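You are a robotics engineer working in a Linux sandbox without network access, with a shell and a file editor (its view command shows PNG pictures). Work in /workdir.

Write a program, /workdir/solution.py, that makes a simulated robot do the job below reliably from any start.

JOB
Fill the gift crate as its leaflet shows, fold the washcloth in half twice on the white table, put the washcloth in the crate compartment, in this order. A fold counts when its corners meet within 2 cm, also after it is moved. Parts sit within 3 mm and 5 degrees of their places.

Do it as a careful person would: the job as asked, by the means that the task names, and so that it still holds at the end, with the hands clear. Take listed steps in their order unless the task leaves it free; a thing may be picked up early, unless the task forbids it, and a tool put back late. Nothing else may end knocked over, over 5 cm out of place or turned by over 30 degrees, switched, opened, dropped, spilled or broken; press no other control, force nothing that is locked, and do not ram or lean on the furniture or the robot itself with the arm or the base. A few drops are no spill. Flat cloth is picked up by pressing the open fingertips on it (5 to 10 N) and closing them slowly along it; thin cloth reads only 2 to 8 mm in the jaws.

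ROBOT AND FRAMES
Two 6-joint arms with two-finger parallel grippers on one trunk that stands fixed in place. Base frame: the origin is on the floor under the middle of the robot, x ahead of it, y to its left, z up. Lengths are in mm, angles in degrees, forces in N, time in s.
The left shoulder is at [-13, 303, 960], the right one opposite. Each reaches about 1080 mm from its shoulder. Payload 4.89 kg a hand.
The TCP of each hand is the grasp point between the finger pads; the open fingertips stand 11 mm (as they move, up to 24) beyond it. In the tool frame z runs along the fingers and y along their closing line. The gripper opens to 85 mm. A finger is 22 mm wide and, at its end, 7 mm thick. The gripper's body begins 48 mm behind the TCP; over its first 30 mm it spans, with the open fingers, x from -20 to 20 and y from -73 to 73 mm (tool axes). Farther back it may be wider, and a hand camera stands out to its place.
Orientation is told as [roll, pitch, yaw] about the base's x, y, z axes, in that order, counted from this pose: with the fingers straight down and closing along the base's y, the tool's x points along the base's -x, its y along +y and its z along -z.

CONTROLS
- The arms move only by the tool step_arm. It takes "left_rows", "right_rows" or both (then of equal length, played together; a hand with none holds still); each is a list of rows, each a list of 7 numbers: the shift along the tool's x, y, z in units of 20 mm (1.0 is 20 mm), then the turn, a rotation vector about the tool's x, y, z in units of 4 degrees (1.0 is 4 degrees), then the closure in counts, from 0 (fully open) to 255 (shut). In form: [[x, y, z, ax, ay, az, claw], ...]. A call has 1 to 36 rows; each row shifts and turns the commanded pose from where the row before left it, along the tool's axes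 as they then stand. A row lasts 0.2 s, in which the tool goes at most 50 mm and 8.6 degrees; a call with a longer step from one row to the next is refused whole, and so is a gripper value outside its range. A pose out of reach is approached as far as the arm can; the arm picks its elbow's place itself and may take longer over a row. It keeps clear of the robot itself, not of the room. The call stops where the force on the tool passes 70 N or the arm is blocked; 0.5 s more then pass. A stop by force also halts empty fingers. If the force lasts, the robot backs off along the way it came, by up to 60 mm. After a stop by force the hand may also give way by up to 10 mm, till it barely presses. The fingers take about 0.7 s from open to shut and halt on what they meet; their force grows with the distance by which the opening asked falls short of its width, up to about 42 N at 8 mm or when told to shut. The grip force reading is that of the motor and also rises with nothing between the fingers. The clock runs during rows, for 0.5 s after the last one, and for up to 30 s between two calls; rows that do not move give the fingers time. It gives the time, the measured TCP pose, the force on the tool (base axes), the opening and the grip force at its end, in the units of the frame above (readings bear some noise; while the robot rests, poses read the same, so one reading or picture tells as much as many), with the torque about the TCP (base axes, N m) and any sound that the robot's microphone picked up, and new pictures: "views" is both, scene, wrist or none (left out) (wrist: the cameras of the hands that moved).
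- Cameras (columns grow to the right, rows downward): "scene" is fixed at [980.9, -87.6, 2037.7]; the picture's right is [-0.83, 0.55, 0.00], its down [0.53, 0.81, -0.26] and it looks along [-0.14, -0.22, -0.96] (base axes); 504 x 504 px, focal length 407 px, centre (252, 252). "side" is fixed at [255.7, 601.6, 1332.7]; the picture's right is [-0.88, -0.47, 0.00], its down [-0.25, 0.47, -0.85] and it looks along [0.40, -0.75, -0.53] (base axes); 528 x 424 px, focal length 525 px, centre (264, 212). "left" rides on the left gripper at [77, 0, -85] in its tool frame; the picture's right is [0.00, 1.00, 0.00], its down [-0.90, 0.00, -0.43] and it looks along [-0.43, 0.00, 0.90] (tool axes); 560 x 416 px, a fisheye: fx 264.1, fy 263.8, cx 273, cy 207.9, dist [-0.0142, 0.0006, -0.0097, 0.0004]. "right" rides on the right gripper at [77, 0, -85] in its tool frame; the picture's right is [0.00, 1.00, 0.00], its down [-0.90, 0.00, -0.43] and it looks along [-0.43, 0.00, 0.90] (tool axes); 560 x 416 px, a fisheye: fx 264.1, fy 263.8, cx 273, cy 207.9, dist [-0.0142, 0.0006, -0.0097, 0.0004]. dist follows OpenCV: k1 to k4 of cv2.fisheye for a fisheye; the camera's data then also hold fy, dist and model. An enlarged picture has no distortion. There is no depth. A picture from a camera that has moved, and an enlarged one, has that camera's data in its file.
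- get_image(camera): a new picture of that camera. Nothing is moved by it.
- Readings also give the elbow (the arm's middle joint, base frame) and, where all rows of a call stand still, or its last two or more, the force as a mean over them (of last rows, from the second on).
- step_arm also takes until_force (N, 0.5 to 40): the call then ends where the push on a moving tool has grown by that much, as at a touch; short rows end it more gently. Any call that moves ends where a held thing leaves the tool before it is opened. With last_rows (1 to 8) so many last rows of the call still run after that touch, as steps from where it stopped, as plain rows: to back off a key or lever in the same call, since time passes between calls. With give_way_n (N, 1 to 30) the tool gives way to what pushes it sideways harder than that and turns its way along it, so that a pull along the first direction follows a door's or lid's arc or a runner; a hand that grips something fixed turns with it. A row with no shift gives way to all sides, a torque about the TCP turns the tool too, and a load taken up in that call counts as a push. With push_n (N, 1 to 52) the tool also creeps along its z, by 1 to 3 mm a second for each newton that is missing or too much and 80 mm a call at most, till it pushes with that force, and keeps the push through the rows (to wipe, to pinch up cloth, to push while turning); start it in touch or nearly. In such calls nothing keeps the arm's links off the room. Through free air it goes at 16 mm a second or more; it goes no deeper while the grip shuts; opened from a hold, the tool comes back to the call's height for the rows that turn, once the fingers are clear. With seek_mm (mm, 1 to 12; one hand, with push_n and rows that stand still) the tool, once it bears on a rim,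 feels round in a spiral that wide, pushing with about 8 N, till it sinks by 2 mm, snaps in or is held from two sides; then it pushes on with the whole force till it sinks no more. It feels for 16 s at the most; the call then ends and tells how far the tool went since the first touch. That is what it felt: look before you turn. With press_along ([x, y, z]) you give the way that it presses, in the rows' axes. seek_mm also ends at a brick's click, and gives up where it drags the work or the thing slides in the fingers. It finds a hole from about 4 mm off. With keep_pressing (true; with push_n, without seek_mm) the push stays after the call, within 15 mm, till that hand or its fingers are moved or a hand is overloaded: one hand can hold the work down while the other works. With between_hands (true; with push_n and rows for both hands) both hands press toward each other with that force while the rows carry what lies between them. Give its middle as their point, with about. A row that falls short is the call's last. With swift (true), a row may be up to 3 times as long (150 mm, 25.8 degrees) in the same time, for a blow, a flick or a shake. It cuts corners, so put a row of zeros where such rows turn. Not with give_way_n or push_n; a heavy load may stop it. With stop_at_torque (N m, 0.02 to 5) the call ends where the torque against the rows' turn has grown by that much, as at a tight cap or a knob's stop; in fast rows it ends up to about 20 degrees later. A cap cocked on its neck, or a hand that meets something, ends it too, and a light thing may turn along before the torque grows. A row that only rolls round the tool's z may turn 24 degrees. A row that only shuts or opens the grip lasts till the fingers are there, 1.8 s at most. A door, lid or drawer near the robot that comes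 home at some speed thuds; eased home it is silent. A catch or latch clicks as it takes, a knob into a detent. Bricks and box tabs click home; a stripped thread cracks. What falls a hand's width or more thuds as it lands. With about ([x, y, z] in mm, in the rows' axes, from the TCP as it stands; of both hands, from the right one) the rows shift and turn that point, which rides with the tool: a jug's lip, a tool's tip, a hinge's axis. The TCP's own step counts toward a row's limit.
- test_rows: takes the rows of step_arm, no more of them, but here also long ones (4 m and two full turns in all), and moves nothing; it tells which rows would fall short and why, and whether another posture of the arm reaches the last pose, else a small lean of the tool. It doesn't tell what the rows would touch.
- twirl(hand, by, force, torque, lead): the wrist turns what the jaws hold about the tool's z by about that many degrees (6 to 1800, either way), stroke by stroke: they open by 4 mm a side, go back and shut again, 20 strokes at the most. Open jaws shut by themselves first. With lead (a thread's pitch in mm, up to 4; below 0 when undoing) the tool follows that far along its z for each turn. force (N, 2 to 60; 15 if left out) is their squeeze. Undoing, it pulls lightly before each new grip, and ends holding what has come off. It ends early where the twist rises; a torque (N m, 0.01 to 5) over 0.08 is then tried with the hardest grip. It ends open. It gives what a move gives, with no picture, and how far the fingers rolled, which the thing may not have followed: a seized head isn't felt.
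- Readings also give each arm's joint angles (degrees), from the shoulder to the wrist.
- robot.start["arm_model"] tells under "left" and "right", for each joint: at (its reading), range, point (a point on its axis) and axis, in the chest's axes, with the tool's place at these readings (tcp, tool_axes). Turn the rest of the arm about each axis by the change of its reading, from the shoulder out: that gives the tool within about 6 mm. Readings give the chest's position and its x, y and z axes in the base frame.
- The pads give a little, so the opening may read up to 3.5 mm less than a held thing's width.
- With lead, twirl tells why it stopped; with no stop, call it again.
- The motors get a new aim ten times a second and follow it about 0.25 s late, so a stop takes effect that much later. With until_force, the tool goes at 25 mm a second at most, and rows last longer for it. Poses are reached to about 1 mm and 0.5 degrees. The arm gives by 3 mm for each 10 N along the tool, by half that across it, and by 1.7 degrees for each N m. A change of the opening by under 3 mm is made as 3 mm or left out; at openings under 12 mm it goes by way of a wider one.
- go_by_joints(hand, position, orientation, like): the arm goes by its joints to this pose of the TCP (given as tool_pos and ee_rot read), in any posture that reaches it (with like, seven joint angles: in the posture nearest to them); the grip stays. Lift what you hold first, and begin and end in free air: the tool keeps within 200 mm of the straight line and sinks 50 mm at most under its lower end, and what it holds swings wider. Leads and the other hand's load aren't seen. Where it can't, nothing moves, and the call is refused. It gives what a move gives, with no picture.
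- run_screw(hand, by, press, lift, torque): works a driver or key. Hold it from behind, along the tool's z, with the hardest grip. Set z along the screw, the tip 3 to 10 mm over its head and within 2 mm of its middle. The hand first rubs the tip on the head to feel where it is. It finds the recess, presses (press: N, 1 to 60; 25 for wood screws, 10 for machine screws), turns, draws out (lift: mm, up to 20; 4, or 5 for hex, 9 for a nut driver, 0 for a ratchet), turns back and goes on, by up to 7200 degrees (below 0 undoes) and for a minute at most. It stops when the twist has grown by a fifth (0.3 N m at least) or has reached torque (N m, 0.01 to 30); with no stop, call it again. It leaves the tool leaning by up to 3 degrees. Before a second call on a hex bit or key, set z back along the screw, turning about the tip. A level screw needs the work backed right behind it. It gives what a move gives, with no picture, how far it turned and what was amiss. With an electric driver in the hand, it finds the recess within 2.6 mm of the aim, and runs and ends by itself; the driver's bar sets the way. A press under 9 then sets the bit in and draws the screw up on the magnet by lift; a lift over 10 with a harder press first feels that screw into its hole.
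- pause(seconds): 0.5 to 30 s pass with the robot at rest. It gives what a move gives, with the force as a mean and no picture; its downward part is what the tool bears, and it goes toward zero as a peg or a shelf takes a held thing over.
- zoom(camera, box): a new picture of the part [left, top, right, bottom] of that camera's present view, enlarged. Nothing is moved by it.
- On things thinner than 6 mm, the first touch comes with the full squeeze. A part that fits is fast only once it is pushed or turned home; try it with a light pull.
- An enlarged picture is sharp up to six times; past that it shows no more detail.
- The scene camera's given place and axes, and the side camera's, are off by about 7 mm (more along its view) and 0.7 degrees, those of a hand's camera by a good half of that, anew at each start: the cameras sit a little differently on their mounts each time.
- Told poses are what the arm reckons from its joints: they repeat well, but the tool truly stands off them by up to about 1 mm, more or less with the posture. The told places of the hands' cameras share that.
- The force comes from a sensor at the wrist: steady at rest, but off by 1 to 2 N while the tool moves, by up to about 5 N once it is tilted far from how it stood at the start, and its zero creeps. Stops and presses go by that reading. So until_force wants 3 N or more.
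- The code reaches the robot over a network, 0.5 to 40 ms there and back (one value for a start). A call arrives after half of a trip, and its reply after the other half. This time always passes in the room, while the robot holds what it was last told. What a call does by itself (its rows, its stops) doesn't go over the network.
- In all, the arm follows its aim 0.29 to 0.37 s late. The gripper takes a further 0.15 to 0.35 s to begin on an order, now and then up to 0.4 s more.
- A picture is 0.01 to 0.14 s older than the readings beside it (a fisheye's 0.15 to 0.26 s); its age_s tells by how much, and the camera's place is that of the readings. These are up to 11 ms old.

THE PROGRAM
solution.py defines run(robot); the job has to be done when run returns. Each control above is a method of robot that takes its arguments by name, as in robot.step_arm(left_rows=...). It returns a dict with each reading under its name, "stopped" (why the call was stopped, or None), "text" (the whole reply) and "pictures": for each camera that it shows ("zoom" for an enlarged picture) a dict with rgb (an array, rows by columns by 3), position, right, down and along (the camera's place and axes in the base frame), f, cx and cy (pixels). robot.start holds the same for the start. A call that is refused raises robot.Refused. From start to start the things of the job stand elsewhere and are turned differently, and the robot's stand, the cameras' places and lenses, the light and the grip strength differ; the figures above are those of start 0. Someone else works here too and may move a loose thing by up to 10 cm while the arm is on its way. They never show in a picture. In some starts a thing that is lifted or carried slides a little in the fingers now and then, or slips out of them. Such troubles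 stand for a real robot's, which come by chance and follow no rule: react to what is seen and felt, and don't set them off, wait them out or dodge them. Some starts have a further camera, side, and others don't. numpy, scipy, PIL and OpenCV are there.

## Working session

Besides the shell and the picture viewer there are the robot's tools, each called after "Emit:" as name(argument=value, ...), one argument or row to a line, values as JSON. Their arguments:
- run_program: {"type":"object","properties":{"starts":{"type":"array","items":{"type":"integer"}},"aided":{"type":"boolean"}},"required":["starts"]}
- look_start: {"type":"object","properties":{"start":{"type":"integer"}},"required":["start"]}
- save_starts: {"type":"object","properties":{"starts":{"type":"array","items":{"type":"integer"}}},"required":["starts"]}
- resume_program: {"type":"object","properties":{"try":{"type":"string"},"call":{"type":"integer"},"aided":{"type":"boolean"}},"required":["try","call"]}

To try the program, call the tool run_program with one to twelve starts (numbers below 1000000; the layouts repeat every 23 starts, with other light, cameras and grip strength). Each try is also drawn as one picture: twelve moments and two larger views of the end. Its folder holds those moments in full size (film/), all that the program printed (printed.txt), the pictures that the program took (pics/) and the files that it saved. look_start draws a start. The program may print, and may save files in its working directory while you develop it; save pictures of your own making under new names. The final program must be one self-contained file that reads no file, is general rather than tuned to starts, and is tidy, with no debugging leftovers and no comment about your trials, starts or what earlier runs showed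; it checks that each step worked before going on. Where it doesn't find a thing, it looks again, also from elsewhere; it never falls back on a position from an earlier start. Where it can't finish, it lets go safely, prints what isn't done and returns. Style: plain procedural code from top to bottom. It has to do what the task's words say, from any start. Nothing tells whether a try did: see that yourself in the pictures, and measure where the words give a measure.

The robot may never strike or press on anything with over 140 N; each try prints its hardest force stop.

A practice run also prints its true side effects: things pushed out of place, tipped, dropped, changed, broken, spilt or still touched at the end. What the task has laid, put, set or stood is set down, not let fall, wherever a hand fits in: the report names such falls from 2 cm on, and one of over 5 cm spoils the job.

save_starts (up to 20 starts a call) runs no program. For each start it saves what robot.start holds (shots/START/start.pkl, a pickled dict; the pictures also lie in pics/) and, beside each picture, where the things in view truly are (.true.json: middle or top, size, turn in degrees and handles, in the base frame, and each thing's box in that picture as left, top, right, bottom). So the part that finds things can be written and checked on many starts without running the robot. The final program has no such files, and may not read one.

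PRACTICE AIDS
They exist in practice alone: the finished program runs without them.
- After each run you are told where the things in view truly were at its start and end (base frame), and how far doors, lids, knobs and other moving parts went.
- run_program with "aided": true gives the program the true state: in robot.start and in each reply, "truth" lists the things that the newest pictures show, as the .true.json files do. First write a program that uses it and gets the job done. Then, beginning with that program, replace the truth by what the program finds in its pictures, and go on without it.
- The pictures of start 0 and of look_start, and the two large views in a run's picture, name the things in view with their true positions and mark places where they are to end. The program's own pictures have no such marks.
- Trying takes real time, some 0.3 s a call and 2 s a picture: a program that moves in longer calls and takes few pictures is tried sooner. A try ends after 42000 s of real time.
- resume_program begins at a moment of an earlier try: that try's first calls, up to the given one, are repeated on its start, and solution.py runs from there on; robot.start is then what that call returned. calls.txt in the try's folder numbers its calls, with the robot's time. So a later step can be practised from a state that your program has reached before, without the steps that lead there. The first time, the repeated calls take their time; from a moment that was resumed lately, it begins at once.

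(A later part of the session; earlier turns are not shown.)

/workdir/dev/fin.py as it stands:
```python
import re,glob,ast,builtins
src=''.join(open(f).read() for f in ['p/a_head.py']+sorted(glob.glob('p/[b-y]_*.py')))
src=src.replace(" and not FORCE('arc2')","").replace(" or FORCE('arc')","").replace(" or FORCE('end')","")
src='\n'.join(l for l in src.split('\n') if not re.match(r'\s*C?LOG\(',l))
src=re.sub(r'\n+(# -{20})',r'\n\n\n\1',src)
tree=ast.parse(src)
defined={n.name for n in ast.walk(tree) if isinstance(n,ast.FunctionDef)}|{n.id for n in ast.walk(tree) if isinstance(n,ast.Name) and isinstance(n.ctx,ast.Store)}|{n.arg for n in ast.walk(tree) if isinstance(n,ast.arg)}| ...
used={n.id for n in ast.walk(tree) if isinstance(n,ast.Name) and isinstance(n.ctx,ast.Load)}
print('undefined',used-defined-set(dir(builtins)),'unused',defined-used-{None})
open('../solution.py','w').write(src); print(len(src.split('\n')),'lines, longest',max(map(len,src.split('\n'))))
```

```bash
cd /workdir/dev; python3 fin.py; cp -r p p_033; cp ../solution.py final_033.py; python3 -m py_compile ../solution.py; grep -nE "LOG|FORCE|truth|start ?[0-9]|open\(|pickle|debug|TODO" ../solution.py; sed -n '/^# -.* \(planning\|plan\)/,/^# -.* seeing the cloth/p' ../solution.py | head -420
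```

```text
undefined set() unused {'run', '_'}
1733 lines, longest 157
# ---------------------------------------------------------------- planning

def clearance(points, apart_from=None):
    """The least distance from the points to the table, the crate, the leaflet behind it and the parts."""
    offset = points - world['crate'][:3, 3]
    gaps = [offset[:, 2].min(), (125 + 0.5 * offset[:, 2] - offset[:, 0]).min()]
    for middle, half, rounding in solids(apart_from):
        beyond = np.abs(carried(np.linalg.inv(middle), points)) - half + rounding * (1 - UP)
        flat = np.linalg.norm(np.maximum(beyond[:, :2], 0), axis=1) + np.minimum(beyond[:, :2].max(1), 0) - rounding
        gaps.append(np.where((flat > 0) & (beyond[:, 2] > 0), np.hypot(flat, beyond[:, 2]), np.maximum(flat, beyond[:, 2])).min())
    return min(gaps)


def body_points(name):
    """Points round a part's foot, middle and top, in its own axes."""
    x, y, height = SIZE[name]
    rims = [ring(0, 0, z, x / 2, 8) if name in DRUMS else oblong(-x / 2, x / 2, -y / 2, y / 2, z, 5) for z in (0, height / 2, height)]
    return np.vstack(rims)[:, :3]


def upright(name):
    return world[name][2, 2] > 0.9999


def grip_width(name, spin, roll):
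    return SIZE[name][2 if roll else 1 if spin % 180 == 0 else 0]


def grasp(name, spin, roll, tilt, shallow):
    """The tool's frame in the part's axes. With a roll of 90 degrees the fingers close on the part's top and foot."""
    lean, height = np.radians(abs(tilt)), SIZE[name][2] / 2 if roll else GRIP_AT[name]
    beyond = 13 if roll or abs(tilt) > 60 else np.clip((height - 9.5 - 11 * np.sin(lean)) / np.cos(lean), 2, 13)
    matrix = frame(tip_pose(UP * height, spin, roll, tilt, grip_width(name, spin, roll)))
    return matrix @ placed(UP * max(beyond - shallow, -4 if roll else -1))


def room_for(name, tool, width):
    """How well the leading hand fits at a place: its clearance, or below zero where it cannot go."""
    hand = lead_hand()
    if tool[2, 2] > -0.48 or abs(tool[2, 1]) > 0.5:
        return -1.0
    pose = pose_of(tool)
    if not reachable(hand, pose) or not reachable(hand, pose + 60 * RISE):
        return -1.0
    return min(clearance(carried(tool, hand_points(min(width, 85))), name), 9) - 0.004 * abs(pose[3] - heading(table['axes'][:, 0]))


def best_grasp(name, goals, shallow):
    """The best way to take a part and set it at one of the goals: the tool's frame at both ends, and the grip's width."""
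    def merit(tool, width, least):
        room = room_for(name, tool, width)
        if room <= least:
            return -np.inf
        lean = np.degrees(np.arcsin(np.hypot(*tool[:2, 2])))
        return room - 0.05 * lean - 0.002 * max(0, lean - 30) ** 2 - 9 * abs(tool[2, 1]) - 0.05 * width

    best, plan = -np.inf, None
    kinds = [((0, 180), 0), ((90, 270), 0)][:1 + (name == 'soap')]
    if name in DRUMS:
        kinds = [(range(0, 360, 15), roll) for roll in ((0,) if upright(name) else (0, 90))]
    for spins, roll in kinds:
        width = grip_width(name, spins[0], roll)
        for tilt in range(-150, 151, 15):
            takes = [world[name] @ grasp(name, spin, roll, tilt, shallow) for spin in spins]
            take = max(takes, key=lambda tool: merit(tool, width + 16, 2.5))
            if merit(take, width + 16, 2.5) > -np.inf:
                leave = max(goals @ grasp(name, spins[0], roll, tilt, shallow), key=lambda tool: merit(tool, width + 7, 1))
                score = merit(take, width + 16, 2.5) + merit(leave, width + 7, 1)
                if score > best:
                    best, plan = score, (take, leave, width)
    return plan


def seat_of(name):
    if name == 'soap':
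        return world['crate'] @ seated['dish'] @ placed(UP * 14)
    return world['crate'] @ placed(SEAT[name], (0, 0, 90))


def free_spot(name):
    """A place in front of the crate with the most room round it."""
    spots = [placed(world['crate'][:3, 3] + [-170, y, 0]) for y in range(-60, 260, 20)]
    return max(spots, key=lambda spot: clearance(carried(spot, ring(0, 0, 19, 45, 10)[:, :3]), name) + clearance(carried(spot, [60 * UP]), name))


def turned(pose, step):
    return np.array([pose @ placed((0, 0, 0), UP * yaw) for yaw in range(0, 360, step)])


def plan_for(name):
    """A grasp that takes the part to its seat; else one that stands it in the open; else one that lays it there.

    Gives the tool's frame at both ends, the grip's width, and whether it ends in the seat.
    """
    plan = upright(name) and best_grasp(name, turned(seat_of(name), 15 if name in DRUMS else 180), 0)
    if plan:
        return *plan, True
    spot = free_spot(name)
    choices = [turned(spot, 15)]
    if name in DRUMS and not upright(name):
        lying = turned(placed(UP * SIZE[name][0] / 2, (0, -90, 0)), 180)
        choices.append(np.vstack([spot @ placed((0, 0, 0), UP * yaw) @ lying for yaw in (0, -25, 25, -50, 50)]))
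    for goals in choices:
        for shallow in (0, 5, 10, 17):
            plan = best_grasp(name, goals, shallow)
            if plan:
                return *plan, False
    return None


def clear_of(tool, distance):
    """The pose that far up from the tool's frame, along the faces of its fingers."""
    return pose_of(placed(distance * unit(UP - tool[2, 1] * tool[:3, 1])) @ tool)


def way_between(name, held, width, start, end):
    """Legs that take a held part from over the start to over the end: low, but clear even if it slides in the fingers."""
    hand = lead_hand()
    points = np.vstack([carried(held, body_points(name)), hand_points(width)])
    way = np.array([in_bounds(hand, start + share * (end - start)) for share in np.linspace(0, 1, 21)])
    for pose in way:
        pose[2] -= carried(frame(pose), points)[:, 2].min() - TABLE - 24
        while min(clearance(carried(frame(pose - sag * RISE), points), name) for sag in (0, 8, 16)) < 11 and pose[2] < TABLE + 220:
            pose[2] += 3
    way[-1, 2] = max(way[-1, 2], end[2] + 35)
    way[:, 2] = maximum_filter1d(way[:, 2], 5)
    return [{hand: pose} for pose in way]


# ---------------------------------------------------------------- looking round

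def go_over(robot, hand, pose, level=880, **options):
    """Takes an empty hand to a pose by way of a level that clears everything on the table, and slowly below that."""
    way = [here(hand), np.array(pose, float)]
    above = [{hand: end + RISE * max(0, level - end[2])} for end in way]
    if not move(robot, *above[int(way[0][2] > level - 3):], step=45, **options):
        return False
    return way[1][2] > level - 1 or move(robot, {hand: way[1]}, step=16)


def viewpoint(hand, target, yaw, distance, least_tilt=0):
    """A pose within reach from which the hand's camera has the target in the free part of its picture."""
    for tilt in range(least_tilt, 50, 5):
        pose = np.array([0, 0, 0, yaw, 0, tilt], float)
        pose[:3] = target - carried(frame(pose), np.array([77, 0, -85]) + distance * np.array([-0.26, 0, 0.966]))
        if arm_layout(hand, pose)[0] < STRETCH - 10:
            break
    return pose


def look_at(robot, hand, target, yaw, distance, least_tilt=0):
    """Takes a picture of the target. The yaw is counted from the way that the robot faces."""
    go_over(robot, hand, viewpoint(hand, target, yaw + heading(table['axes'][:, 0]), distance, least_tilt), level=865, width=85)
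    return look(robot, hand)


def park(robot, hand):
    go_over(robot, hand, np.array([shoulder(hand)[0] + 420, work_line() + 330 * SIDE[hand], 1000, -30 * SIDE[hand], 0, 0]), width=85)


def square_up():
    """Turns the axes that places are given in, so that they run along those of the crate and the table."""
    angle = heading(world['crate'][:, 0])
    for notes, name in ((table, 'axes'), (world, 'crate')):
        notes[name] = placed((0, 0, 0), -angle * UP) @ notes[name]
    aim.update({hand: pose_of(measured(hand)) for hand in HANDS})


def sight_crate(robot):
    """Finds the crate roughly from afar. If it is hidden, each arm in turn draws back and looks out as well."""
    cameras = [name for name in ('scene', 'side') if name in robot.start['pictures']]
    for hand in (None, *HANDS):
        if hand is not None:
            out = (here(hand)[:3] - shoulder(hand)) * (1 - UP)
            drawn_back = shoulder(hand) + min(400, np.linalg.norm(out)) * unit(out) + 130 * UP
            move(robot, {hand: np.array([*drawn_back, heading(out), 0, 30])}, step=25)
            cameras.append(hand)
        if any(spot_crate(look(robot, name), 0.55 if name in HANDS else 0.42) for name in cameras):
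            white.clear()
            wood.clear()
            return square_up()
    raise RuntimeError('the crate is not to be seen')


def find_crate(robot):
    """Finds the crate with the leading hand's camera, from over its last place or from beside that. Gives that view."""
    hand = lead_hand()
    for offset in ((-50, 0, 0), (-50, 120, 0), (-120, -60, 0)):
        view = look_at(robot, hand, world['crate'][:3, 3] + offset, 0, 380, 5)
        if hand not in mount:
            find_fingers(view)
        if spot_crate(view):
            return view
    raise RuntimeError('the crate is not to be seen')


def track_crate(view):
    """Updates the crate's pose from a close picture. Tells whether it was seen."""
    for span, turn in ((12, 4), (60, 16)):
        pose, quality = fit(view, 'crate', world['crate'], span, np.arange(-turn, turn + 1, 2))
        if quality > 0.64:
            note_crate(pose)
            return True
    return False


def find_part(robot, name, expected):
    """Looks at a part from three sides and notes how it lies. If it is not near the expected pose, looks all round."""
    hand = lead_hand()
    world.pop(name, None)
    for outlook in (None, (-120, -60, 0), (-120, 230, 0), (-60, -200, -50), (0, 0, 0), (-40, -60, 60), (-100, 120, -60)):
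        if outlook is not None:
            view = look_at(robot, hand, world['crate'][:3, 3] + [*outlook[:2], 0], outlook[2], 300, 10)
            expected = patch_of(view, name)
        if expected is None:
            continue
        middle = middle_of(name, expected)
        views = [look_at(robot, hand, middle, yaw + chance.uniform(-8, 8), 230, tilt) for yaw, tilt in ((-42, 20), (0, 0), (42, 20))]
        if np.all(np.abs(carried(np.linalg.inv(world['crate']), middle)[:2]) < (110, 190)) and not track_crate(views[1]):
            find_crate(robot)
        pose, quality = locate(views, name, expected)
        if quality > 0.6:
            world[name] = pose
            return
    raise RuntimeError('the %s is not to be seen' % name)


def survey(robot):
    """Finds the crate and the table's edge, calibrates the leading hand's camera, and notes where the parts stand."""
    sight_crate(robot)
    hand = lead_hand()
    park(robot, other_hand(hand))
    for least in (0.82, 0.8, 0.72, 0.6):
        views = [find_crate(robot)]
        views += [look_at(robot, hand, world['crate'][:3, 3] + [-35, -60, 20], yaw, 260) for yaw in (80, -80)]
        quality = calibrate(views)
        edge = np.array([world['crate'][0, 3] - 150, work_line(), TABLE])
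        if abs(heading(world['crate'][:, 0])) > 1:
            square_up()
        elif quality > least and any(spot_table(look_at(robot, hand, edge - [0, y, 0], 0, 330)) for y in (115, 35)):
            break
    else:
        raise RuntimeError('the crate and the table cannot be measured')
    for name in SIZE:
        if not any(spot(view, name) for view in views):
            find_part(robot, name, None)


# ---------------------------------------------------------------- filling the crate

def drag_clear(robot, name):
    """Draws a part that the fingers do not fit round into the open, with the shut fingertips on its top. Gives its new pose."""
    hand = lead_hand()
    start, middle = world[name], middle_of(name, world[name])
    top = middle + UP * (min(SIZE[name] / (2 * np.abs(start[2, :3]) + 1e-6)) - 6 * (name == 'dish'))
    outline = middle + (carried(start, body_points(name)) - middle) * 0.9 + 5 * UP

    def room(way):
        front, right = (outline + way).min(0)[:2] - [table['front'] + 15, world['crate'][1, 3] - WALL + 15]
        return min(front, right, clearance(np.vstack([outline + gone * unit(way) for gone in np.arange(10, np.linalg.norm(way) + 1, 5)]), name))

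    def serves(way):
        world[name] = placed(way) @ start
        return plan_for(name) is not None

    ways = [length * toward(angle) for length in (25, 50, 80, 120) for angle in range(0, 360, 30)]
    ways.sort(key=lambda way: 0.05 * (way[0] / 2 + np.linalg.norm(way)) - min(room(way), 5))
    way = next((way for way in ways if room(way) > 0 and serves(way)), ways[0])
    poses = [tip_pose(top + 3 * UP, yaw, 0, tilt) for tilt in (0, 15, 30) for yaw in range(-90, 91, 15)]
    pose = max(poses, key=lambda pose: room_for(name, frame(pose), 0) - 0.05 * pose[5])
    if go_over(robot, hand, pose + 60 * RISE, width=0):
        move(robot, {hand: pose - 10 * RISE}, step=4, until_force=3)
        move(robot, {hand: here(hand) + [*way, 0, 0, 0]}, step=5, push_n=6, press_along=downward(hand))
    move(robot, {hand: here(hand) + 60 * RISE}, step=20)
    return placed(way) @ start


def holds(width):
    return -5 < now[lead_hand() + '_grip_width'] - width < 3


def take(robot, name, tool, width):
    """Looks at the part from just over it and grips it. Gives its pose in the tool's axes, or None if it is not held."""
    hand = lead_hand()
    expected = world[name]
    hover = 40 + carried(expected, body_points(name))[:, 2].max() - carried(expected, UP * GRIP_AT[name])[2]
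    if not go_over(robot, hand, clear_of(tool, hover), width=min(width + 16, 85)):
        return None
    view = look(robot, hand)
    for other in SIZE:
        if other != name and other not in seated:
            spot(view, other)
    turns = (0,) if name in DRUMS and upright(name) else np.arange(-9, 10, 3)
    pose, quality = fit(view, name, expected, 14 if upright(name) else 4, turns, placed(middle_of(name, expected)))
    tool = pose @ np.linalg.inv(expected) @ tool
    if quality < 0.45 or room_for(name, tool, width + 16) < 1:
        return None
    move(robot, {hand: clear_of(tool, hover)})
    if move(robot, {hand: pose_of(tool)}, step=5, until_force=6):
        move(robot, {hand: pose_of(tool)})
    if np.linalg.norm(here(hand)[:3] - tool[:3, 3]) > 4:
        return None
    grip(robot, [hand], width - 9)
    return np.linalg.inv(tool) @ pose if holds(width) else None


def lower(robot, pose):
    """Lowers the leading hand till what it holds bears on something. Gives how far over the pose that is."""
    hand = lead_hand()
    if move(robot, {hand: pose + 18 * RISE}, step=5, until_force=5):
        move(robot, {hand: pose + 15 * RISE})
        move(robot, {hand: pose - 4 * RISE}, step=1.5, until_force=3)
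    return here(hand)[2] - pose[2]


def feel_in(robot, pose, idle):
    """Slides a part that bears on the rim in a widening spiral under a light push, till it sinks."""
    hand = lead_hand()
    rim = here(hand)[2]
    for turns in np.arange(0, 4, 0.5):
        level = here(hand)[2]
        spiral = [pose[:3] + (0.8 + each) * toward(360 * each) for each in turns + np.arange(0.1, 0.55, 0.1)]
        move(robot, *[{hand: np.array([x, y, level, *pose[3:]])} for x, y, _ in spiral], step=0.7,
             push_n=max(1, 5 + idle), press_along=downward(hand))
        if here(hand)[2] < rim - 4 or now['stopped']:
            break


def carry(robot, name, held, goal, width, to_seat):
    """Carries the held part till the tool is at the goal, and lets it bear there. After a stop, lowers it where it is."""
    hand = lead_hand()
    goal = np.linalg.inv(world['crate']) @ goal
    arrived = move(robot, *way_between(name, held, width, here(hand), pose_of(world['crate'] @ goal)), step=22)
    if not holds(width):
        return
    if not arrived:
        move(robot, {hand: here(hand) - 90 * RISE}, step=3, until_force=4)
        return
    over_seat = to_seat and track_crate(look(robot, hand))
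    pose = pose_of(world['crate'] @ goal)
    move(robot, {hand: pose + RISE * (here(hand)[2] - pose[2])}, step=10)
    idle = now[hand + '_force'][2]
    if lower(robot, pose) > 2.5 and over_seat and holds(width):
        feel_in(robot, pose, idle)


def shift_part(robot, name, tool, goal, width, to_seat):
    """Moves a part once: to its seat, or to where it can be taken better. Gives the pose at which it should be now."""
    hand = lead_hand()
    expected, held = world[name], take(robot, name, tool, width)
    if held is not None:
        carry(robot, name, held, goal, width, to_seat)
        expected = measured(hand) @ held
    grip(robot, [hand], min(max(width + 7, jaws[hand]), 85))
    move(robot, {hand: clear_of(measured(hand), 45)}, step=15)
    return expected


def in_seat(name):
    """Tells whether the part, as last seen, sits down in its seat, and notes it if so."""
    off = np.linalg.inv(seat_of(name)) @ world[name]
    turn = 0 if name in DRUMS else wrapped(heading(off[:, 0]), 180)
    seated.pop(name, None)
    if upright(name) and np.hypot(*off[:2, 3]) < 4 and off[2, 3] < 4 and abs(turn) < 4:
        seated[name] = np.linalg.inv(world['crate']) @ seat_of(name) @ placed([*np.clip(off[:2, 3], -1, 1), 0], UP * turn)
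        world[name] = world['crate'] @ seated[name]
    return name in seated


def put_part(robot, name):
    """Shifts a part till it is seen in its seat; drags it if two grasps in a row fail. Gives how many shifts it took."""
    in_vain = 0
    for shifts in range(14):
        if in_seat(name):
            return shifts
        before = middle_of(name, world[name])
        plan = plan_for(name) if in_vain % 3 < 2 else None
        find_part(robot, name, shift_part(robot, name, *plan) if plan else drag_clear(robot, name))
        in_vain = in_vain + 1 if np.linalg.norm(middle_of(name, world[name]) - before) < 4 else 0
    raise RuntimeError('the %s does not go into its place' % name)


def fill_crate(robot):
    """Puts the parts in. Where one gave trouble, those put in before it are looked at again; the dish is under the soap."""
    for count, name in enumerate(SIZE):
        if put_part(robot, name) > 1:
            for other in list(SIZE)[1:count]:
                find_part(robot, other, world[other])
                put_part(robot, other)


# ---------------------------------------------------------------- seeing the cloth
```

Emit:
run_program(
  starts=[312,313,314,315,316,317,318,319,320,321,322,323],
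)

```text
start 312: the program ran to its end; ended at 627 s after 301 calls; force stops 0; side effects: none; picture: runs/033_start312/film.png
truly, at the start (base frame, mm): bamboo soap dish middle [725.0, -34.0, 750.0], turned 109.0 degrees; honey soap middle [708.0, -265.0, 752.0], turned -77.0 degrees; bath salts jar middle [649.0, -386.0, 768.0], turned -35.0 degrees; pink bath tablet middle [716.0, -487.0, 752.0], turned -105.0 degrees; bath oil vial middle [824.0, -554.0, 772.0], turned -76.0 degrees; washcloth middle [767.0, 96.0, 756.0], its own corners [[848.0, 124.0, 743.0], [857.0, 11.0, 743.0], [629.0, 123.0, 745.0], [817.0, 216.0, 744.0]], 41% lying open; white table top [980.0, -122.0, 740.0], turned -90.0 degrees; crate compartment top [875.0, -238.0, 746.0], turned -90.0 degrees; gift crate middle [875.0, -317.0, 757.0], turned -90.0 degrees
truly, at the end (base frame, mm): bamboo soap dish middle [839.0, -398.0, 762.0], turned 92.0 degrees; honey soap middle [840.0, -397.0, 778.0], turned -88.0 degrees; bath salts jar middle [923.0, -382.0, 780.0], turned -27.0 degrees; pink bath tablet middle [927.0, -453.0, 764.0], turned -142.0 degrees; bath oil vial middle [841.0, -471.0, 784.0], turned -102.0 degrees; washcloth middle [875.0, -250.0, 760.0], its own corners [[812.0, -313.0, 770.0], [804.0, -314.0, 749.0], [819.0, -322.0, 755.0], [812.0, -311.0, 762.0]], 26% lying open; white table top [980.0, -122.0, 740.0], turned -90.0 degrees; crate compartment top [875.0, -244.0, 746.0], turned -89.0 degrees; gift crate middle [877.0, -323.0, 757.0], turned -89.0 degrees; gift set leaflet middle [1154.0, -165.0, 873.0], turned -91.0 degrees; batch card middle [790.0, 540.0, 890.0], turned -87.0 degrees
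The crate is filled, and the washcloth lies folded in its compartment.

start 313: the program ran to its end; ended at 457 s after 244 calls; force stops 0; side effects: none; picture: runs/033_start313/film.png
truly, at the start (base frame, mm): bamboo soap dish middle [815.0, -105.0, 750.0], turned -73.0 degrees; honey soap middle [766.0, -296.0, 752.0], turned -167.0 degrees; bath salts jar middle [718.0, -430.0, 768.0], turned 126.0 degrees; pink bath tablet middle [746.0, -614.0, 752.0], turned -102.0 degrees; bath oil vial middle [915.0, -626.0, 772.0], turned -144.0 degrees; washcloth middle [860.0, 81.0, 756.0], its own corners [[947.0, 89.0, 748.0], [937.0, -21.0, 743.0], [723.0, 126.0, 743.0], [915.0, 204.0, 744.0]], 41% lying open; white table top [1030.0, -172.0, 740.0], turned -90.0 degrees; crate compartment top [925.0, -288.0, 746.0], turned -90.0 degrees
truly, at the end (base frame, mm): bamboo soap dish middle [884.0, -439.0, 762.0], turned -90.0 degrees; honey soap middle [884.0, -440.0, 778.0], turned 90.0 degrees; bath salts jar middle [970.0, -426.0, 780.0], turned 128.0 degrees; pink bath tablet middle [970.0, -499.0, 764.0], turned -135.0 degrees; bath oil vial middle [885.0, -514.0, 784.0], turned -153.0 degrees; washcloth middle [920.0, -291.0, 759.0], its own corners [[856.0, -348.0, 769.0], [857.0, -354.0, 749.0], [858.0, -357.0, 755.0], [852.0, -356.0, 763.0]], 28% lying open; white table top [1030.0, -172.0, 740.0], turned -90.0 degrees; crate compartment top [925.0, -287.0, 746.0], turned -90.0 degrees; gift crate middle [925.0, -366.0, 757.0], turned -90.0 degrees; gift set leaflet middle [1185.0, -312.0, 873.0], turned -79.0 degrees; batch card middle [840.0, 490.0, 890.0], turned -87.0 degrees
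The crate is filled, and the washcloth lies folded in its compartment.

start 314: the program ran to its end; ended at 507 s after 248 calls; force stops 0; side effects: none; picture: runs/033_start314/film.png
truly, at the start (base frame, mm): bamboo soap dish middle [747.0, -79.0, 750.0], turned -126.0 degrees; honey soap middle [766.0, -286.0, 752.0], turned 5.0 degrees; bath salts jar middle [719.0, -357.0, 768.0], turned -110.0 degrees; pink bath tablet middle [800.0, -592.0, 752.0], turned 164.0 degrees; bath oil vial middle [757.0, -433.0, 772.0], turned 37.0 degrees; washcloth middle [883.0, 76.0, 757.0], its own corners [[968.0, 68.0, 752.0], [943.0, -20.0, 743.0], [759.0, 139.0, 744.0], [966.0, 181.0, 744.0]], 40% lying open; white table top [1030.0, -122.0, 740.0], turned -90.0 degrees; crate compartment top [925.0, -238.0, 746.0], turned -90.0 degrees
truly, at the end (base frame, mm): bamboo soap dish middle [890.0, -393.0, 762.0], turned 91.0 degrees; honey soap middle [891.0, -393.0, 778.0], turned -89.0 degrees; bath salts jar middle [974.0, -378.0, 780.0], turned -102.0 degrees; pink bath tablet middle [976.0, -449.0, 764.0], turned 176.0 degrees; bath oil vial middle [891.0, -466.0, 784.0], turned -54.0 degrees; washcloth middle [920.0, -246.0, 759.0], its own corners [[858.0, -311.0, 772.0], [857.0, -309.0, 749.0], [857.0, -314.0, 755.0], [859.0, -315.0, 763.0]], 26% lying open; white table top [1030.0, -122.0, 740.0], turned -90.0 degrees; crate compartment top [926.0, -239.0, 746.0], turned -89.0 degrees; gift crate middle [928.0, -318.0, 757.0], turned -89.0 degrees; gift set leaflet middle [1183.0, -379.0, 873.0], turned -102.0 degrees; batch card middle [840.0, 540.0, 890.0], turned -87.0 degrees
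The crate is filled, and the washcloth lies folded in its compartment.

start 315: the program ran to its end; ended at 568 s after 279 calls; force stops 0; side effects: none; picture: runs/033_start315/film.png
truly, at the start (base frame, mm): bamboo soap dish middle [719.0, 7.0, 750.0], turned -154.0 degrees; honey soap middle [710.0, -274.0, 752.0], turned -170.0 degrees; bath salts jar middle [729.0, -434.0, 768.0], turned -162.0 degrees; pink bath tablet middle [698.0, -358.0, 752.0], turned -132.0 degrees; bath oil vial middle [684.0, -517.0, 772.0], turned -141.0 degrees; washcloth middle [778.0, 126.0, 756.0], its own corners [[860.0, 148.0, 756.0], [865.0, 32.0, 743.0], [636.0, 159.0, 744.0], [828.0, 253.0, 744.0]], 43% lying open; white table top [980.0, -72.0, 740.0], turned -90.0 degrees; crate compartment top [875.0, -188.0, 746.0], turned -90.0 degrees; gift crate middle [875.0, -267.0, 757.0], turned -90.0 degrees
truly, at the end (base frame, mm): bamboo soap dish middle [831.0, -343.0, 762.0], turned 90.0 degrees; honey soap middle [831.0, -343.0, 778.0], turned 90.0 degrees; bath salts jar middle [917.0, -327.0, 780.0], turned -126.0 degrees; pink bath tablet middle [918.0, -400.0, 764.0], turned -104.0 degrees; bath oil vial middle [831.0, -415.0, 784.0], turned -141.0 degrees; washcloth middle [866.0, -194.0, 759.0], its own corners [[805.0, -258.0, 772.0], [804.0, -257.0, 749.0], [804.0, -262.0, 755.0], [805.0, -261.0, 765.0]], 26% lying open; white table top [980.0, -72.0, 740.0], turned -90.0 degrees; crate compartment top [873.0, -188.0, 746.0], turned -90.0 degrees; gift crate middle [872.0, -268.0, 757.0], turned -90.0 degrees; gift set leaflet middle [1146.0, -310.0, 873.0], turned -96.0 degrees; batch card middle [790.0, 590.0, 890.0],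 turned -87.0 degrees
The crate is filled, and the washcloth lies folded in its compartment.

start 316: the program ran to its end; ended at 517 s after 264 calls; force stops 0; side effects: none; picture: runs/033_start316/film.png
truly, at the start (base frame, mm): bamboo soap dish middle [798.0, -68.0, 750.0], turned 161.0 degrees; honey soap middle [759.0, -292.0, 752.0], turned -104.0 degrees; bath salts jar middle [749.0, -603.0, 768.0], turned -162.0 degrees; pink bath tablet middle [749.0, -447.0, 752.0], turned 108.0 degrees; bath oil vial middle [766.0, -199.0, 772.0], turned 145.0 degrees; washcloth middle [877.0, 147.0, 756.0], its own corners [[952.0, 178.0, 746.0], [967.0, 67.0, 743.0], [736.0, 171.0, 744.0], [922.0, 272.0, 744.0]], 40% lying open; white table top [1030.0, -122.0, 740.0], turned -90.0 degrees; crate compartment top [925.0, -238.0, 746.0], turned -90.0 degrees
truly, at the end (base frame, mm): bamboo soap dish middle [883.0, -390.0, 762.0], turned 90.0 degrees; honey soap middle [884.0, -390.0, 778.0], turned 90.0 degrees; bath salts jar middle [968.0, -375.0, 780.0], turned -103.0 degrees; pink bath tablet middle [970.0, -447.0, 764.0], turned 55.0 degrees; bath oil vial middle [884.0, -463.0, 784.0], turned 63.0 degrees; washcloth middle [920.0, -242.0, 759.0], its own corners [[855.0, -305.0, 771.0], [855.0, -304.0, 749.0], [863.0, -313.0, 755.0], [855.0, -305.0, 763.0]], 27% lying open; white table top [1030.0, -122.0, 740.0], turned -90.0 degrees; crate compartment top [922.0, -236.0, 746.0], turned -90.0 degrees; gift crate middle [923.0, -315.0, 757.0], turned -90.0 degrees; gift set leaflet middle [1217.0, -319.0, 873.0], turned -92.0 degrees; batch card middle [840.0, 540.0, 890.0], turned -87.0 degrees
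The crate is filled, and the washcloth lies folded in its compartment.

start 317: the program ran to its end; ended at 553 s after 276 calls; force stops 0; side effects: none; picture: runs/033_start317/film.png
truly, at the start (base frame, mm): bamboo soap dish middle [770.0, -21.0, 750.0], turned 94.0 degrees; honey soap middle [685.0, -241.0, 752.0], turned -94.0 degrees; bath salts jar middle [700.0, -339.0, 768.0], turned 54.0 degrees; pink bath tablet middle [792.0, -513.0, 752.0], turned -151.0 degrees; bath oil vial middle [701.0, -436.0, 772.0], turned 31.0 degrees; washcloth middle [853.0, 149.0, 757.0], its own corners [[945.0, 150.0, 747.0], [936.0, 73.0, 743.0], [713.0, 179.0, 743.0], [904.0, 267.0, 744.0]], 40% lying open; white table top [980.0, -72.0, 740.0], turned -90.0 degrees; crate compartment top [875.0, -188.0, 746.0], turned -90.0 degrees
truly, at the end (base frame, mm): bamboo soap dish middle [838.0, -339.0, 762.0], turned 90.0 degrees; honey soap middle [838.0, -339.0, 778.0], turned 90.0 degrees; bath salts jar middle [922.0, -325.0, 780.0], turned 47.0 degrees; pink bath tablet middle [923.0, -397.0, 764.0], turned -84.0 degrees; bath oil vial middle [837.0, -413.0, 784.0], turned 85.0 degrees; washcloth middle [870.0, -190.0, 759.0], its own corners [[806.0, -253.0, 771.0], [807.0, -253.0, 749.0], [808.0, -261.0, 755.0], [806.0, -256.0, 763.0]], 26% lying open; white table top [980.0, -72.0, 740.0], turned -90.0 degrees; crate compartment top [876.0, -186.0, 746.0], turned -90.0 degrees; gift crate middle [876.0, -266.0, 757.0], turned -90.0 degrees; gift set leaflet middle [1108.0, -230.0, 873.0], turned -94.0 degrees; batch card middle [790.0, 590.0, 890.0], turned -87.0 degrees
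The crate is filled, and the washcloth lies folded in its compartment.

start 318: the program ran to its end; ended at 561 s after 284 calls; force stops 0; side effects: none; picture: runs/033_start318/film.png
truly, at the start (base frame, mm): bamboo soap dish middle [548.0, 523.0, 750.0], turned -69.0 degrees; honey soap middle [631.0, 343.0, 752.0], turned 154.0 degrees; bath salts jar middle [909.0, 123.0, 768.0], turned 155.0 degrees; pink bath tablet middle [789.0, 239.0, 752.0], turned -50.0 degrees; bath oil vial middle [765.0, 163.0, 772.0], turned 3.0 degrees; washcloth middle [541.0, 700.0, 755.0], its own corners [[603.0, 754.0, 747.0], [639.0, 664.0, 743.0], [397.0, 668.0, 743.0], [512.0, 841.0, 743.0]], 43% lying open; white table top [744.0, 642.0, 740.0], turned -45.0 degrees; crate compartment top [751.0, 486.0, 746.0], turned -45.0 degrees
truly, at the end (base frame, mm): bamboo soap dish middle [830.0, 353.0, 762.0], turned -45.0 degrees; honey soap middle [829.0, 352.0, 778.0], turned 135.0 degrees; bath salts jar middle [882.0, 424.0, 780.0], turned -162.0 degrees; pink bath tablet middle [933.0, 375.0, 764.0], turned -77.0 degrees; bath oil vial middle [884.0, 302.0, 784.0], turned -32.0 degrees; washcloth middle [741.0, 476.0, 758.0], its own corners [[731.0, 390.0, 774.0], [731.0, 389.0, 749.0], [742.0, 381.0, 756.0], [735.0, 384.0, 765.0]], 27% lying open; white table top [744.0, 642.0, 740.0], turned -45.0 degrees; crate compartment top [749.0, 490.0, 746.0], turned -45.0 degrees; gift crate middle [806.0, 434.0, 757.0], turned -45.0 degrees; gift set leaflet middle [1022.0, 652.0, 873.0], turned -42.0 degrees
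The crate is filled, and the washcloth lies folded in its compartment.

start 319: the program ran to its end; ended at 483 s after 247 calls; force stops 0; side effects: none; picture: runs/033_start319/film.png
truly, at the start (base frame, mm): bamboo soap dish middle [770.0, -34.0, 750.0], turned 62.0 degrees; honey soap middle [752.0, -243.0, 752.0], turned -137.0 degrees; bath salts jar middle [757.0, -372.0, 768.0], turned -45.0 degrees; pink bath tablet middle [760.0, -559.0, 752.0], turned -170.0 degrees; bath oil vial middle [730.0, -467.0, 772.0], turned 9.0 degrees; washcloth middle [825.0, 60.0, 758.0], its own corners [[905.0, 85.0, 744.0], [910.0, -16.0, 743.0], [693.0, 87.0, 744.0], [871.0, 181.0, 743.0]], 39% lying open; white table top [1030.0, -122.0, 740.0], turned -90.0 degrees; crate compartment top [925.0, -238.0, 746.0], turned -90.0 degrees; gift crate middle [925.0, -317.0, 757.0], turned -90.0 degrees
truly, at the end (base frame, mm): bamboo soap dish middle [887.0, -390.0, 762.0], turned -89.0 degrees; honey soap middle [887.0, -389.0, 778.0], turned 91.0 degrees; bath salts jar middle [973.0, -376.0, 780.0], turned -40.0 degrees; pink bath tablet middle [973.0, -448.0, 764.0], turned -137.0 degrees; bath oil vial middle [887.0, -463.0, 784.0], turned -74.0 degrees; washcloth middle [921.0, -243.0, 759.0], its own corners [[862.0, -309.0, 773.0], [858.0, -305.0, 749.0], [860.0, -314.0, 755.0], [863.0, -311.0, 764.0]], 26% lying open; white table top [1030.0, -122.0, 740.0], turned -90.0 degrees; crate compartment top [926.0, -237.0, 746.0], turned -90.0 degrees; gift crate middle [926.0, -316.0, 757.0], turned -90.0 degrees; gift set leaflet middle [1218.0, -276.0, 873.0], turned -84.0 degrees; batch card middle [840.0, 540.0, 890.0], turned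 -87.0 degrees
The crate is filled, and the washcloth lies folded in its compartment.

start 320: the program ran to its end; ended at 481 s after 242 calls; force stops 0; side effects: none; picture: runs/033_start320/film.png
truly, at the start (base frame, mm): bamboo soap dish middle [760.0, 19.0, 750.0], turned 36.0 degrees; honey soap middle [742.0, -475.0, 752.0], turned -5.0 degrees; bath salts jar middle [744.0, -201.0, 768.0], turned -125.0 degrees; pink bath tablet middle [743.0, -391.0, 752.0], turned -177.0 degrees; bath oil vial middle [758.0, -319.0, 772.0], turned 160.0 degrees; washcloth middle [830.0, 200.0, 756.0], its own corners [[911.0, 201.0, 743.0], [893.0, 98.0, 743.0], [707.0, 270.0, 744.0], [902.0, 311.0, 743.0]], 40% lying open; white table top [1030.0, -72.0, 740.0], turned -90.0 degrees; crate compartment top [925.0, -188.0, 746.0], turned -90.0 degrees
truly, at the end (base frame, mm): bamboo soap dish middle [888.0, -339.0, 762.0], turned -90.0 degrees; honey soap middle [888.0, -338.0, 778.0], turned 90.0 degrees; bath salts jar middle [973.0, -324.0, 780.0], turned -120.0 degrees; pink bath tablet middle [975.0, -397.0, 764.0], turned -170.0 degrees; bath oil vial middle [887.0, -412.0, 784.0], turned 73.0 degrees; washcloth middle [925.0, -192.0, 759.0], its own corners [[862.0, -256.0, 772.0], [859.0, -252.0, 749.0], [861.0, -258.0, 754.0], [864.0, -260.0, 764.0]], 27% lying open; white table top [1030.0, -72.0, 740.0], turned -90.0 degrees; crate compartment top [927.0, -185.0, 746.0], turned -90.0 degrees; gift crate middle [927.0, -265.0, 757.0], turned -90.0 degrees; gift set leaflet middle [1212.0, -208.0, 873.0], turned -82.0 degrees; batch card middle [840.0, 590.0, 890.0], turned -87.0 degrees
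The crate is filled, and the washcloth lies folded in its compartment.

start 321: the program ran to its end; ended at 539 s after 273 calls; force stops 0; side effects: none; picture: runs/033_start321/film.png
truly, at the start (base frame, mm): bamboo soap dish middle [712.0, -77.0, 750.0], turned 102.0 degrees; honey soap middle [700.0, -292.0, 752.0], turned 174.0 degrees; bath salts jar middle [691.0, -363.0, 768.0], turned -146.0 degrees; pink bath tablet middle [687.0, -501.0, 752.0], turned -33.0 degrees; bath oil vial middle [850.0, -491.0, 772.0], turned -140.0 degrees; washcloth middle [866.0, 163.0, 757.0], its own corners [[927.0, 173.0, 743.0], [926.0, 53.0, 743.0], [746.0, 227.0, 743.0], [937.0, 282.0, 744.0]], 39% lying open; white table top [980.0, -72.0, 740.0], turned -90.0 degrees; crate compartment top [875.0, -188.0, 746.0], turned -90.0 degrees
truly, at the end (base frame, mm): bamboo soap dish middle [835.0, -341.0, 762.0], turned 90.0 degrees; honey soap middle [834.0, -341.0, 778.0], turned 90.0 degrees; bath salts jar middle [921.0, -326.0, 780.0], turned -138.0 degrees; pink bath tablet middle [921.0, -399.0, 764.0], turned 15.0 degrees; bath oil vial middle [836.0, -415.0, 784.0], turned -115.0 degrees; washcloth middle [874.0, -193.0, 759.0], its own corners [[813.0, -261.0, 764.0], [813.0, -264.0, 753.0], [804.0, -254.0, 749.0], [809.0, -255.0, 770.0]], 26% lying open; white table top [980.0, -72.0, 740.0], turned -90.0 degrees; crate compartment top [875.0, -188.0, 746.0], turned -90.0 degrees; gift crate middle [875.0, -267.0, 757.0], turned -90.0 degrees; gift set leaflet middle [1176.0, -222.0, 873.0], turned -79.0 degrees; batch card middle [790.0, 590.0, 890.0], turned -87.0 degrees
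The crate is filled, and the washcloth lies folded in its compartment.

start 322: the program ran to its end; ended at 548 s after 279 calls; force stops 0; side effects: none; picture: runs/033_start322/film.png
truly, at the start (base frame, mm): bamboo soap dish middle [684.0, -186.0, 750.0], turned 104.0 degrees; honey soap middle [850.0, -732.0, 752.0], turned -32.0 degrees; bath salts jar middle [703.0, -341.0, 768.0], turned 4.0 degrees; pink bath tablet middle [731.0, -722.0, 752.0], turned -116.0 degrees; bath oil vial middle [708.0, -474.0, 772.0], turned 135.0 degrees; washcloth middle [859.0, -31.0, 758.0], its own corners [[918.0, 10.0, 743.0], [956.0, -85.0, 743.0], [727.0, -36.0, 743.0], [871.0, 104.0, 743.0]], 36% lying open; white table top [980.0, -272.0, 740.0], turned -90.0 degrees; crate compartment top [875.0, -388.0, 746.0], turned -90.0 degrees
truly, at the end (base frame, mm): bamboo soap dish middle [830.0, -542.0, 762.0], turned -90.0 degrees; honey soap middle [829.0, -541.0, 778.0], turned 90.0 degrees; bath salts jar middle [917.0, -529.0, 780.0], turned 9.0 degrees; pink bath tablet middle [917.0, -601.0, 764.0], turned -22.0 degrees; bath oil vial middle [830.0, -616.0, 784.0], turned -152.0 degrees; washcloth middle [868.0, -393.0, 758.0], its own corners [[805.0, -454.0, 771.0], [803.0, -453.0, 749.0], [803.0, -462.0, 755.0], [806.0, -462.0, 764.0]], 26% lying open; white table top [980.0, -272.0, 740.0], turned -90.0 degrees; crate compartment top [872.0, -388.0, 746.0], turned -90.0 degrees; gift crate middle [871.0, -468.0, 757.0], turned -90.0 degrees; gift set leaflet middle [1169.0, -302.0, 873.0], turned -84.0 degrees; batch card middle [790.0, 390.0, 890.0], turned -87.0 degrees
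The crate is filled, and the washcloth lies folded in its compartment.

start 323: the program ran to its end; ended at 477 s after 242 calls; force stops 0; side effects: none; picture: runs/033_start323/film.png
truly, at the start (base frame, mm): bamboo soap dish middle [736.0, -215.0, 750.0], turned -86.0 degrees; honey soap middle [703.0, -386.0, 752.0], turned -83.0 degrees; bath salts jar middle [862.0, -731.0, 768.0], turned 65.0 degrees; pink bath tablet middle [744.0, -728.0, 752.0], turned 180.0 degrees; bath oil vial middle [688.0, -492.0, 772.0], turned 118.0 degrees; washcloth middle [779.0, 17.0, 756.0], its own corners [[854.0, 31.0, 745.0], [850.0, -78.0, 743.0], [650.0, 73.0, 743.0], [846.0, 132.0, 744.0]], 39% lying open; white table top [980.0, -272.0, 740.0], turned -90.0 degrees; crate compartment top [875.0, -388.0, 746.0], turned -90.0 degrees
truly, at the end (base frame, mm): bamboo soap dish middle [833.0, -539.0, 762.0], turned 90.0 degrees; honey soap middle [833.0, -538.0, 778.0], turned 90.0 degrees; bath salts jar middle [919.0, -525.0, 780.0], turned 116.0 degrees; pink bath tablet middle [921.0, -597.0, 764.0], turned -122.0 degrees; bath oil vial middle [834.0, -612.0, 784.0], turned -164.0 degrees; washcloth middle [874.0, -387.0, 759.0], its own corners [[811.0, -446.0, 776.0], [808.0, -451.0, 750.0], [813.0, -457.0, 755.0], [812.0, -452.0, 767.0]], 27% lying open; white table top [980.0, -272.0, 740.0], turned -90.0 degrees; crate compartment top [875.0, -385.0, 746.0], turned -90.0 degrees; gift crate middle [874.0, -465.0, 757.0], turned -90.0 degrees; gift set leaflet middle [1152.0, -361.0, 873.0], turned -84.0 degrees; batch card middle [790.0, 390.0, 890.0], turned -87.0 degrees
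The crate is filled, and the washcloth lies folded in its compartment.
```

```bash
cd /workdir; cat > /tmp/m.py <<'E'
import numpy as np
D={
312:((877,-323,-89),[(839,-398,92),(840,-397,-88),(923,-382),(927,-453),(841,-471)],[(812,-313),(804,-314),(819,-322),(812,-311)]),
313:((925,-366,-90),[(884,-439,-90),(884,-440,90),(970,-426),(970,-499),(885,-514)],[(856,-348),(857,-354),(858,-357),(852,-356)]),
314:((928,-318,-89),[(890,-393,91),(891,-393,-89),(974,-378),(976,-449),(891,-466)],[(858,-311),(857,-309),(857,-314),(859,-315)]),
315:((872,-268,-90),[(831,-343,90),(831,-343,90),(917,-327),(918,-400),(831,-415)],[(805,-258),(804,-257),(804,-262),(805,-261)]),
316:((923,-315,-90),[(883,-390,90),(884,-390,90),(968,-375),(970,-447),(884,-463)],[(855,-305),(855,-304),(863,-313),(855,-305)]),
317:((876,-266,-90),[(838,-339,90),(838,-339,90),(922,-325),(923,-397),(837,-413)],[(806,-253),(807,-253),(808,-261),(806,-256)]),
318:((806,434,-45),[(830,353,-45),(829,352,135),(882,424),(933,375),(884,302)],[(731,390),(731,389),(742,381),(735,384)]),
319:((926,-316,-90),[(887,-390,-89),(887,-389,91),(973,-376),(973,-448),(887,-463)],[(862,-309),(858,-305),(860,-314),(863,-311)]),
320:((927,-265,-90),[(888,-339,-90),(888,-338,90),(973,-324),(975,-397),(887,-412)],[(862,-256),(859,-252),(861,-258),(864,-260)]),
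321:((875,-267,-90),[(835,-341,90),(834,-341,90),(921,-326),(921,-399),(836,-415)],[(813,-261),(813,-264),(804,-254),(809,-255)]),
322:((871,-468,-90),[(830,-542,-90),(829,-541,90),(917,-529),(917,-601),(830,-616)],[(805,-454),(803,-453),(803,-462),(806,-462)]),
323:((874,-465,-90),[(833,-539,90),(833,-538,90),(919,-525),(921,-597),(834,-612)],[(811,-446),(808,-451),(813,-457),(812,-452)])}
S=np.array([(-40,-74),(-40,-74),(46,-60),(46,-132),(-40,-148)])
for k,(c,P,C) in D.items():
    a=np.radians(c[2]+90); R=np.array([[np.cos(a),-np.sin(a)],[np.sin(a),np.cos(a)]])
    off=(np.array([p[:2] for p in P])-c[:2])@R-S
    C=np.array(C,float)
    print(k,'seats',np.linalg.norm(off,axis=1).round(1),'turn',[(p[2]-c[2]+90)%180-90 for p in P[:2]],'corners %.1f'%np.linalg.norm(C[:,None]-C,axis=2).max())
E
python3 /tmp/m.py; cmp solution.py dev/final_033.py && cmp solution.py runs/033_start312/solution.py && echo same; for k in $(seq 312 323); do grep -ciE 'thud|left the|slip' runs/033_start$k/calls.txt; done | tr '\n' ' '; head -5 runs/033_start312/calls.txt
```

```text
312 seats [0.8 1.8 1.1 2.1 1.6] turn [1, 1] corners 17.0
313 seats [1.4 1.  1.  1.4 0. ] turn [0, 0] corners 9.2
314 seats [0.8 1.7 1.3 0.3 0.8] turn [0, 0] corners 6.3
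315 seats [1.4 1.4 1.4 0.  1.4] turn [0, 0] corners 5.0
316 seats [1.  1.4 1.  1.  1. ] turn [0, 0] corners 12.0
317 seats [2.2 2.2 1.  1.4 1.4] turn [0, 0] corners 8.2
318 seats [0.4 1.7 1.1 2.1 1.9] turn [0, 0] corners 14.2
319 seats [1.  1.4 1.  1.  1.4] turn [1, 1] corners 9.2
320 seats [1.  1.4 1.  2.  1. ] turn [0, 0] corners 9.4
321 seats [0. 1. 1. 0. 1.] turn [0, 0] corners 13.5
322 seats [1.  2.2 1.  1.  1. ] turn [0, 0] corners 9.5
323 seats [1.  1.4 1.  1.  1. ] turn [0, 0] corners 11.2
same
0 0 0 0 0 0 0 0 0 0 0 0 1 0.0 s get_image
2 2.3 s step_arm
3 5.0 s step_arm
4 6.0 s pause
5 6.0 s get_image
```

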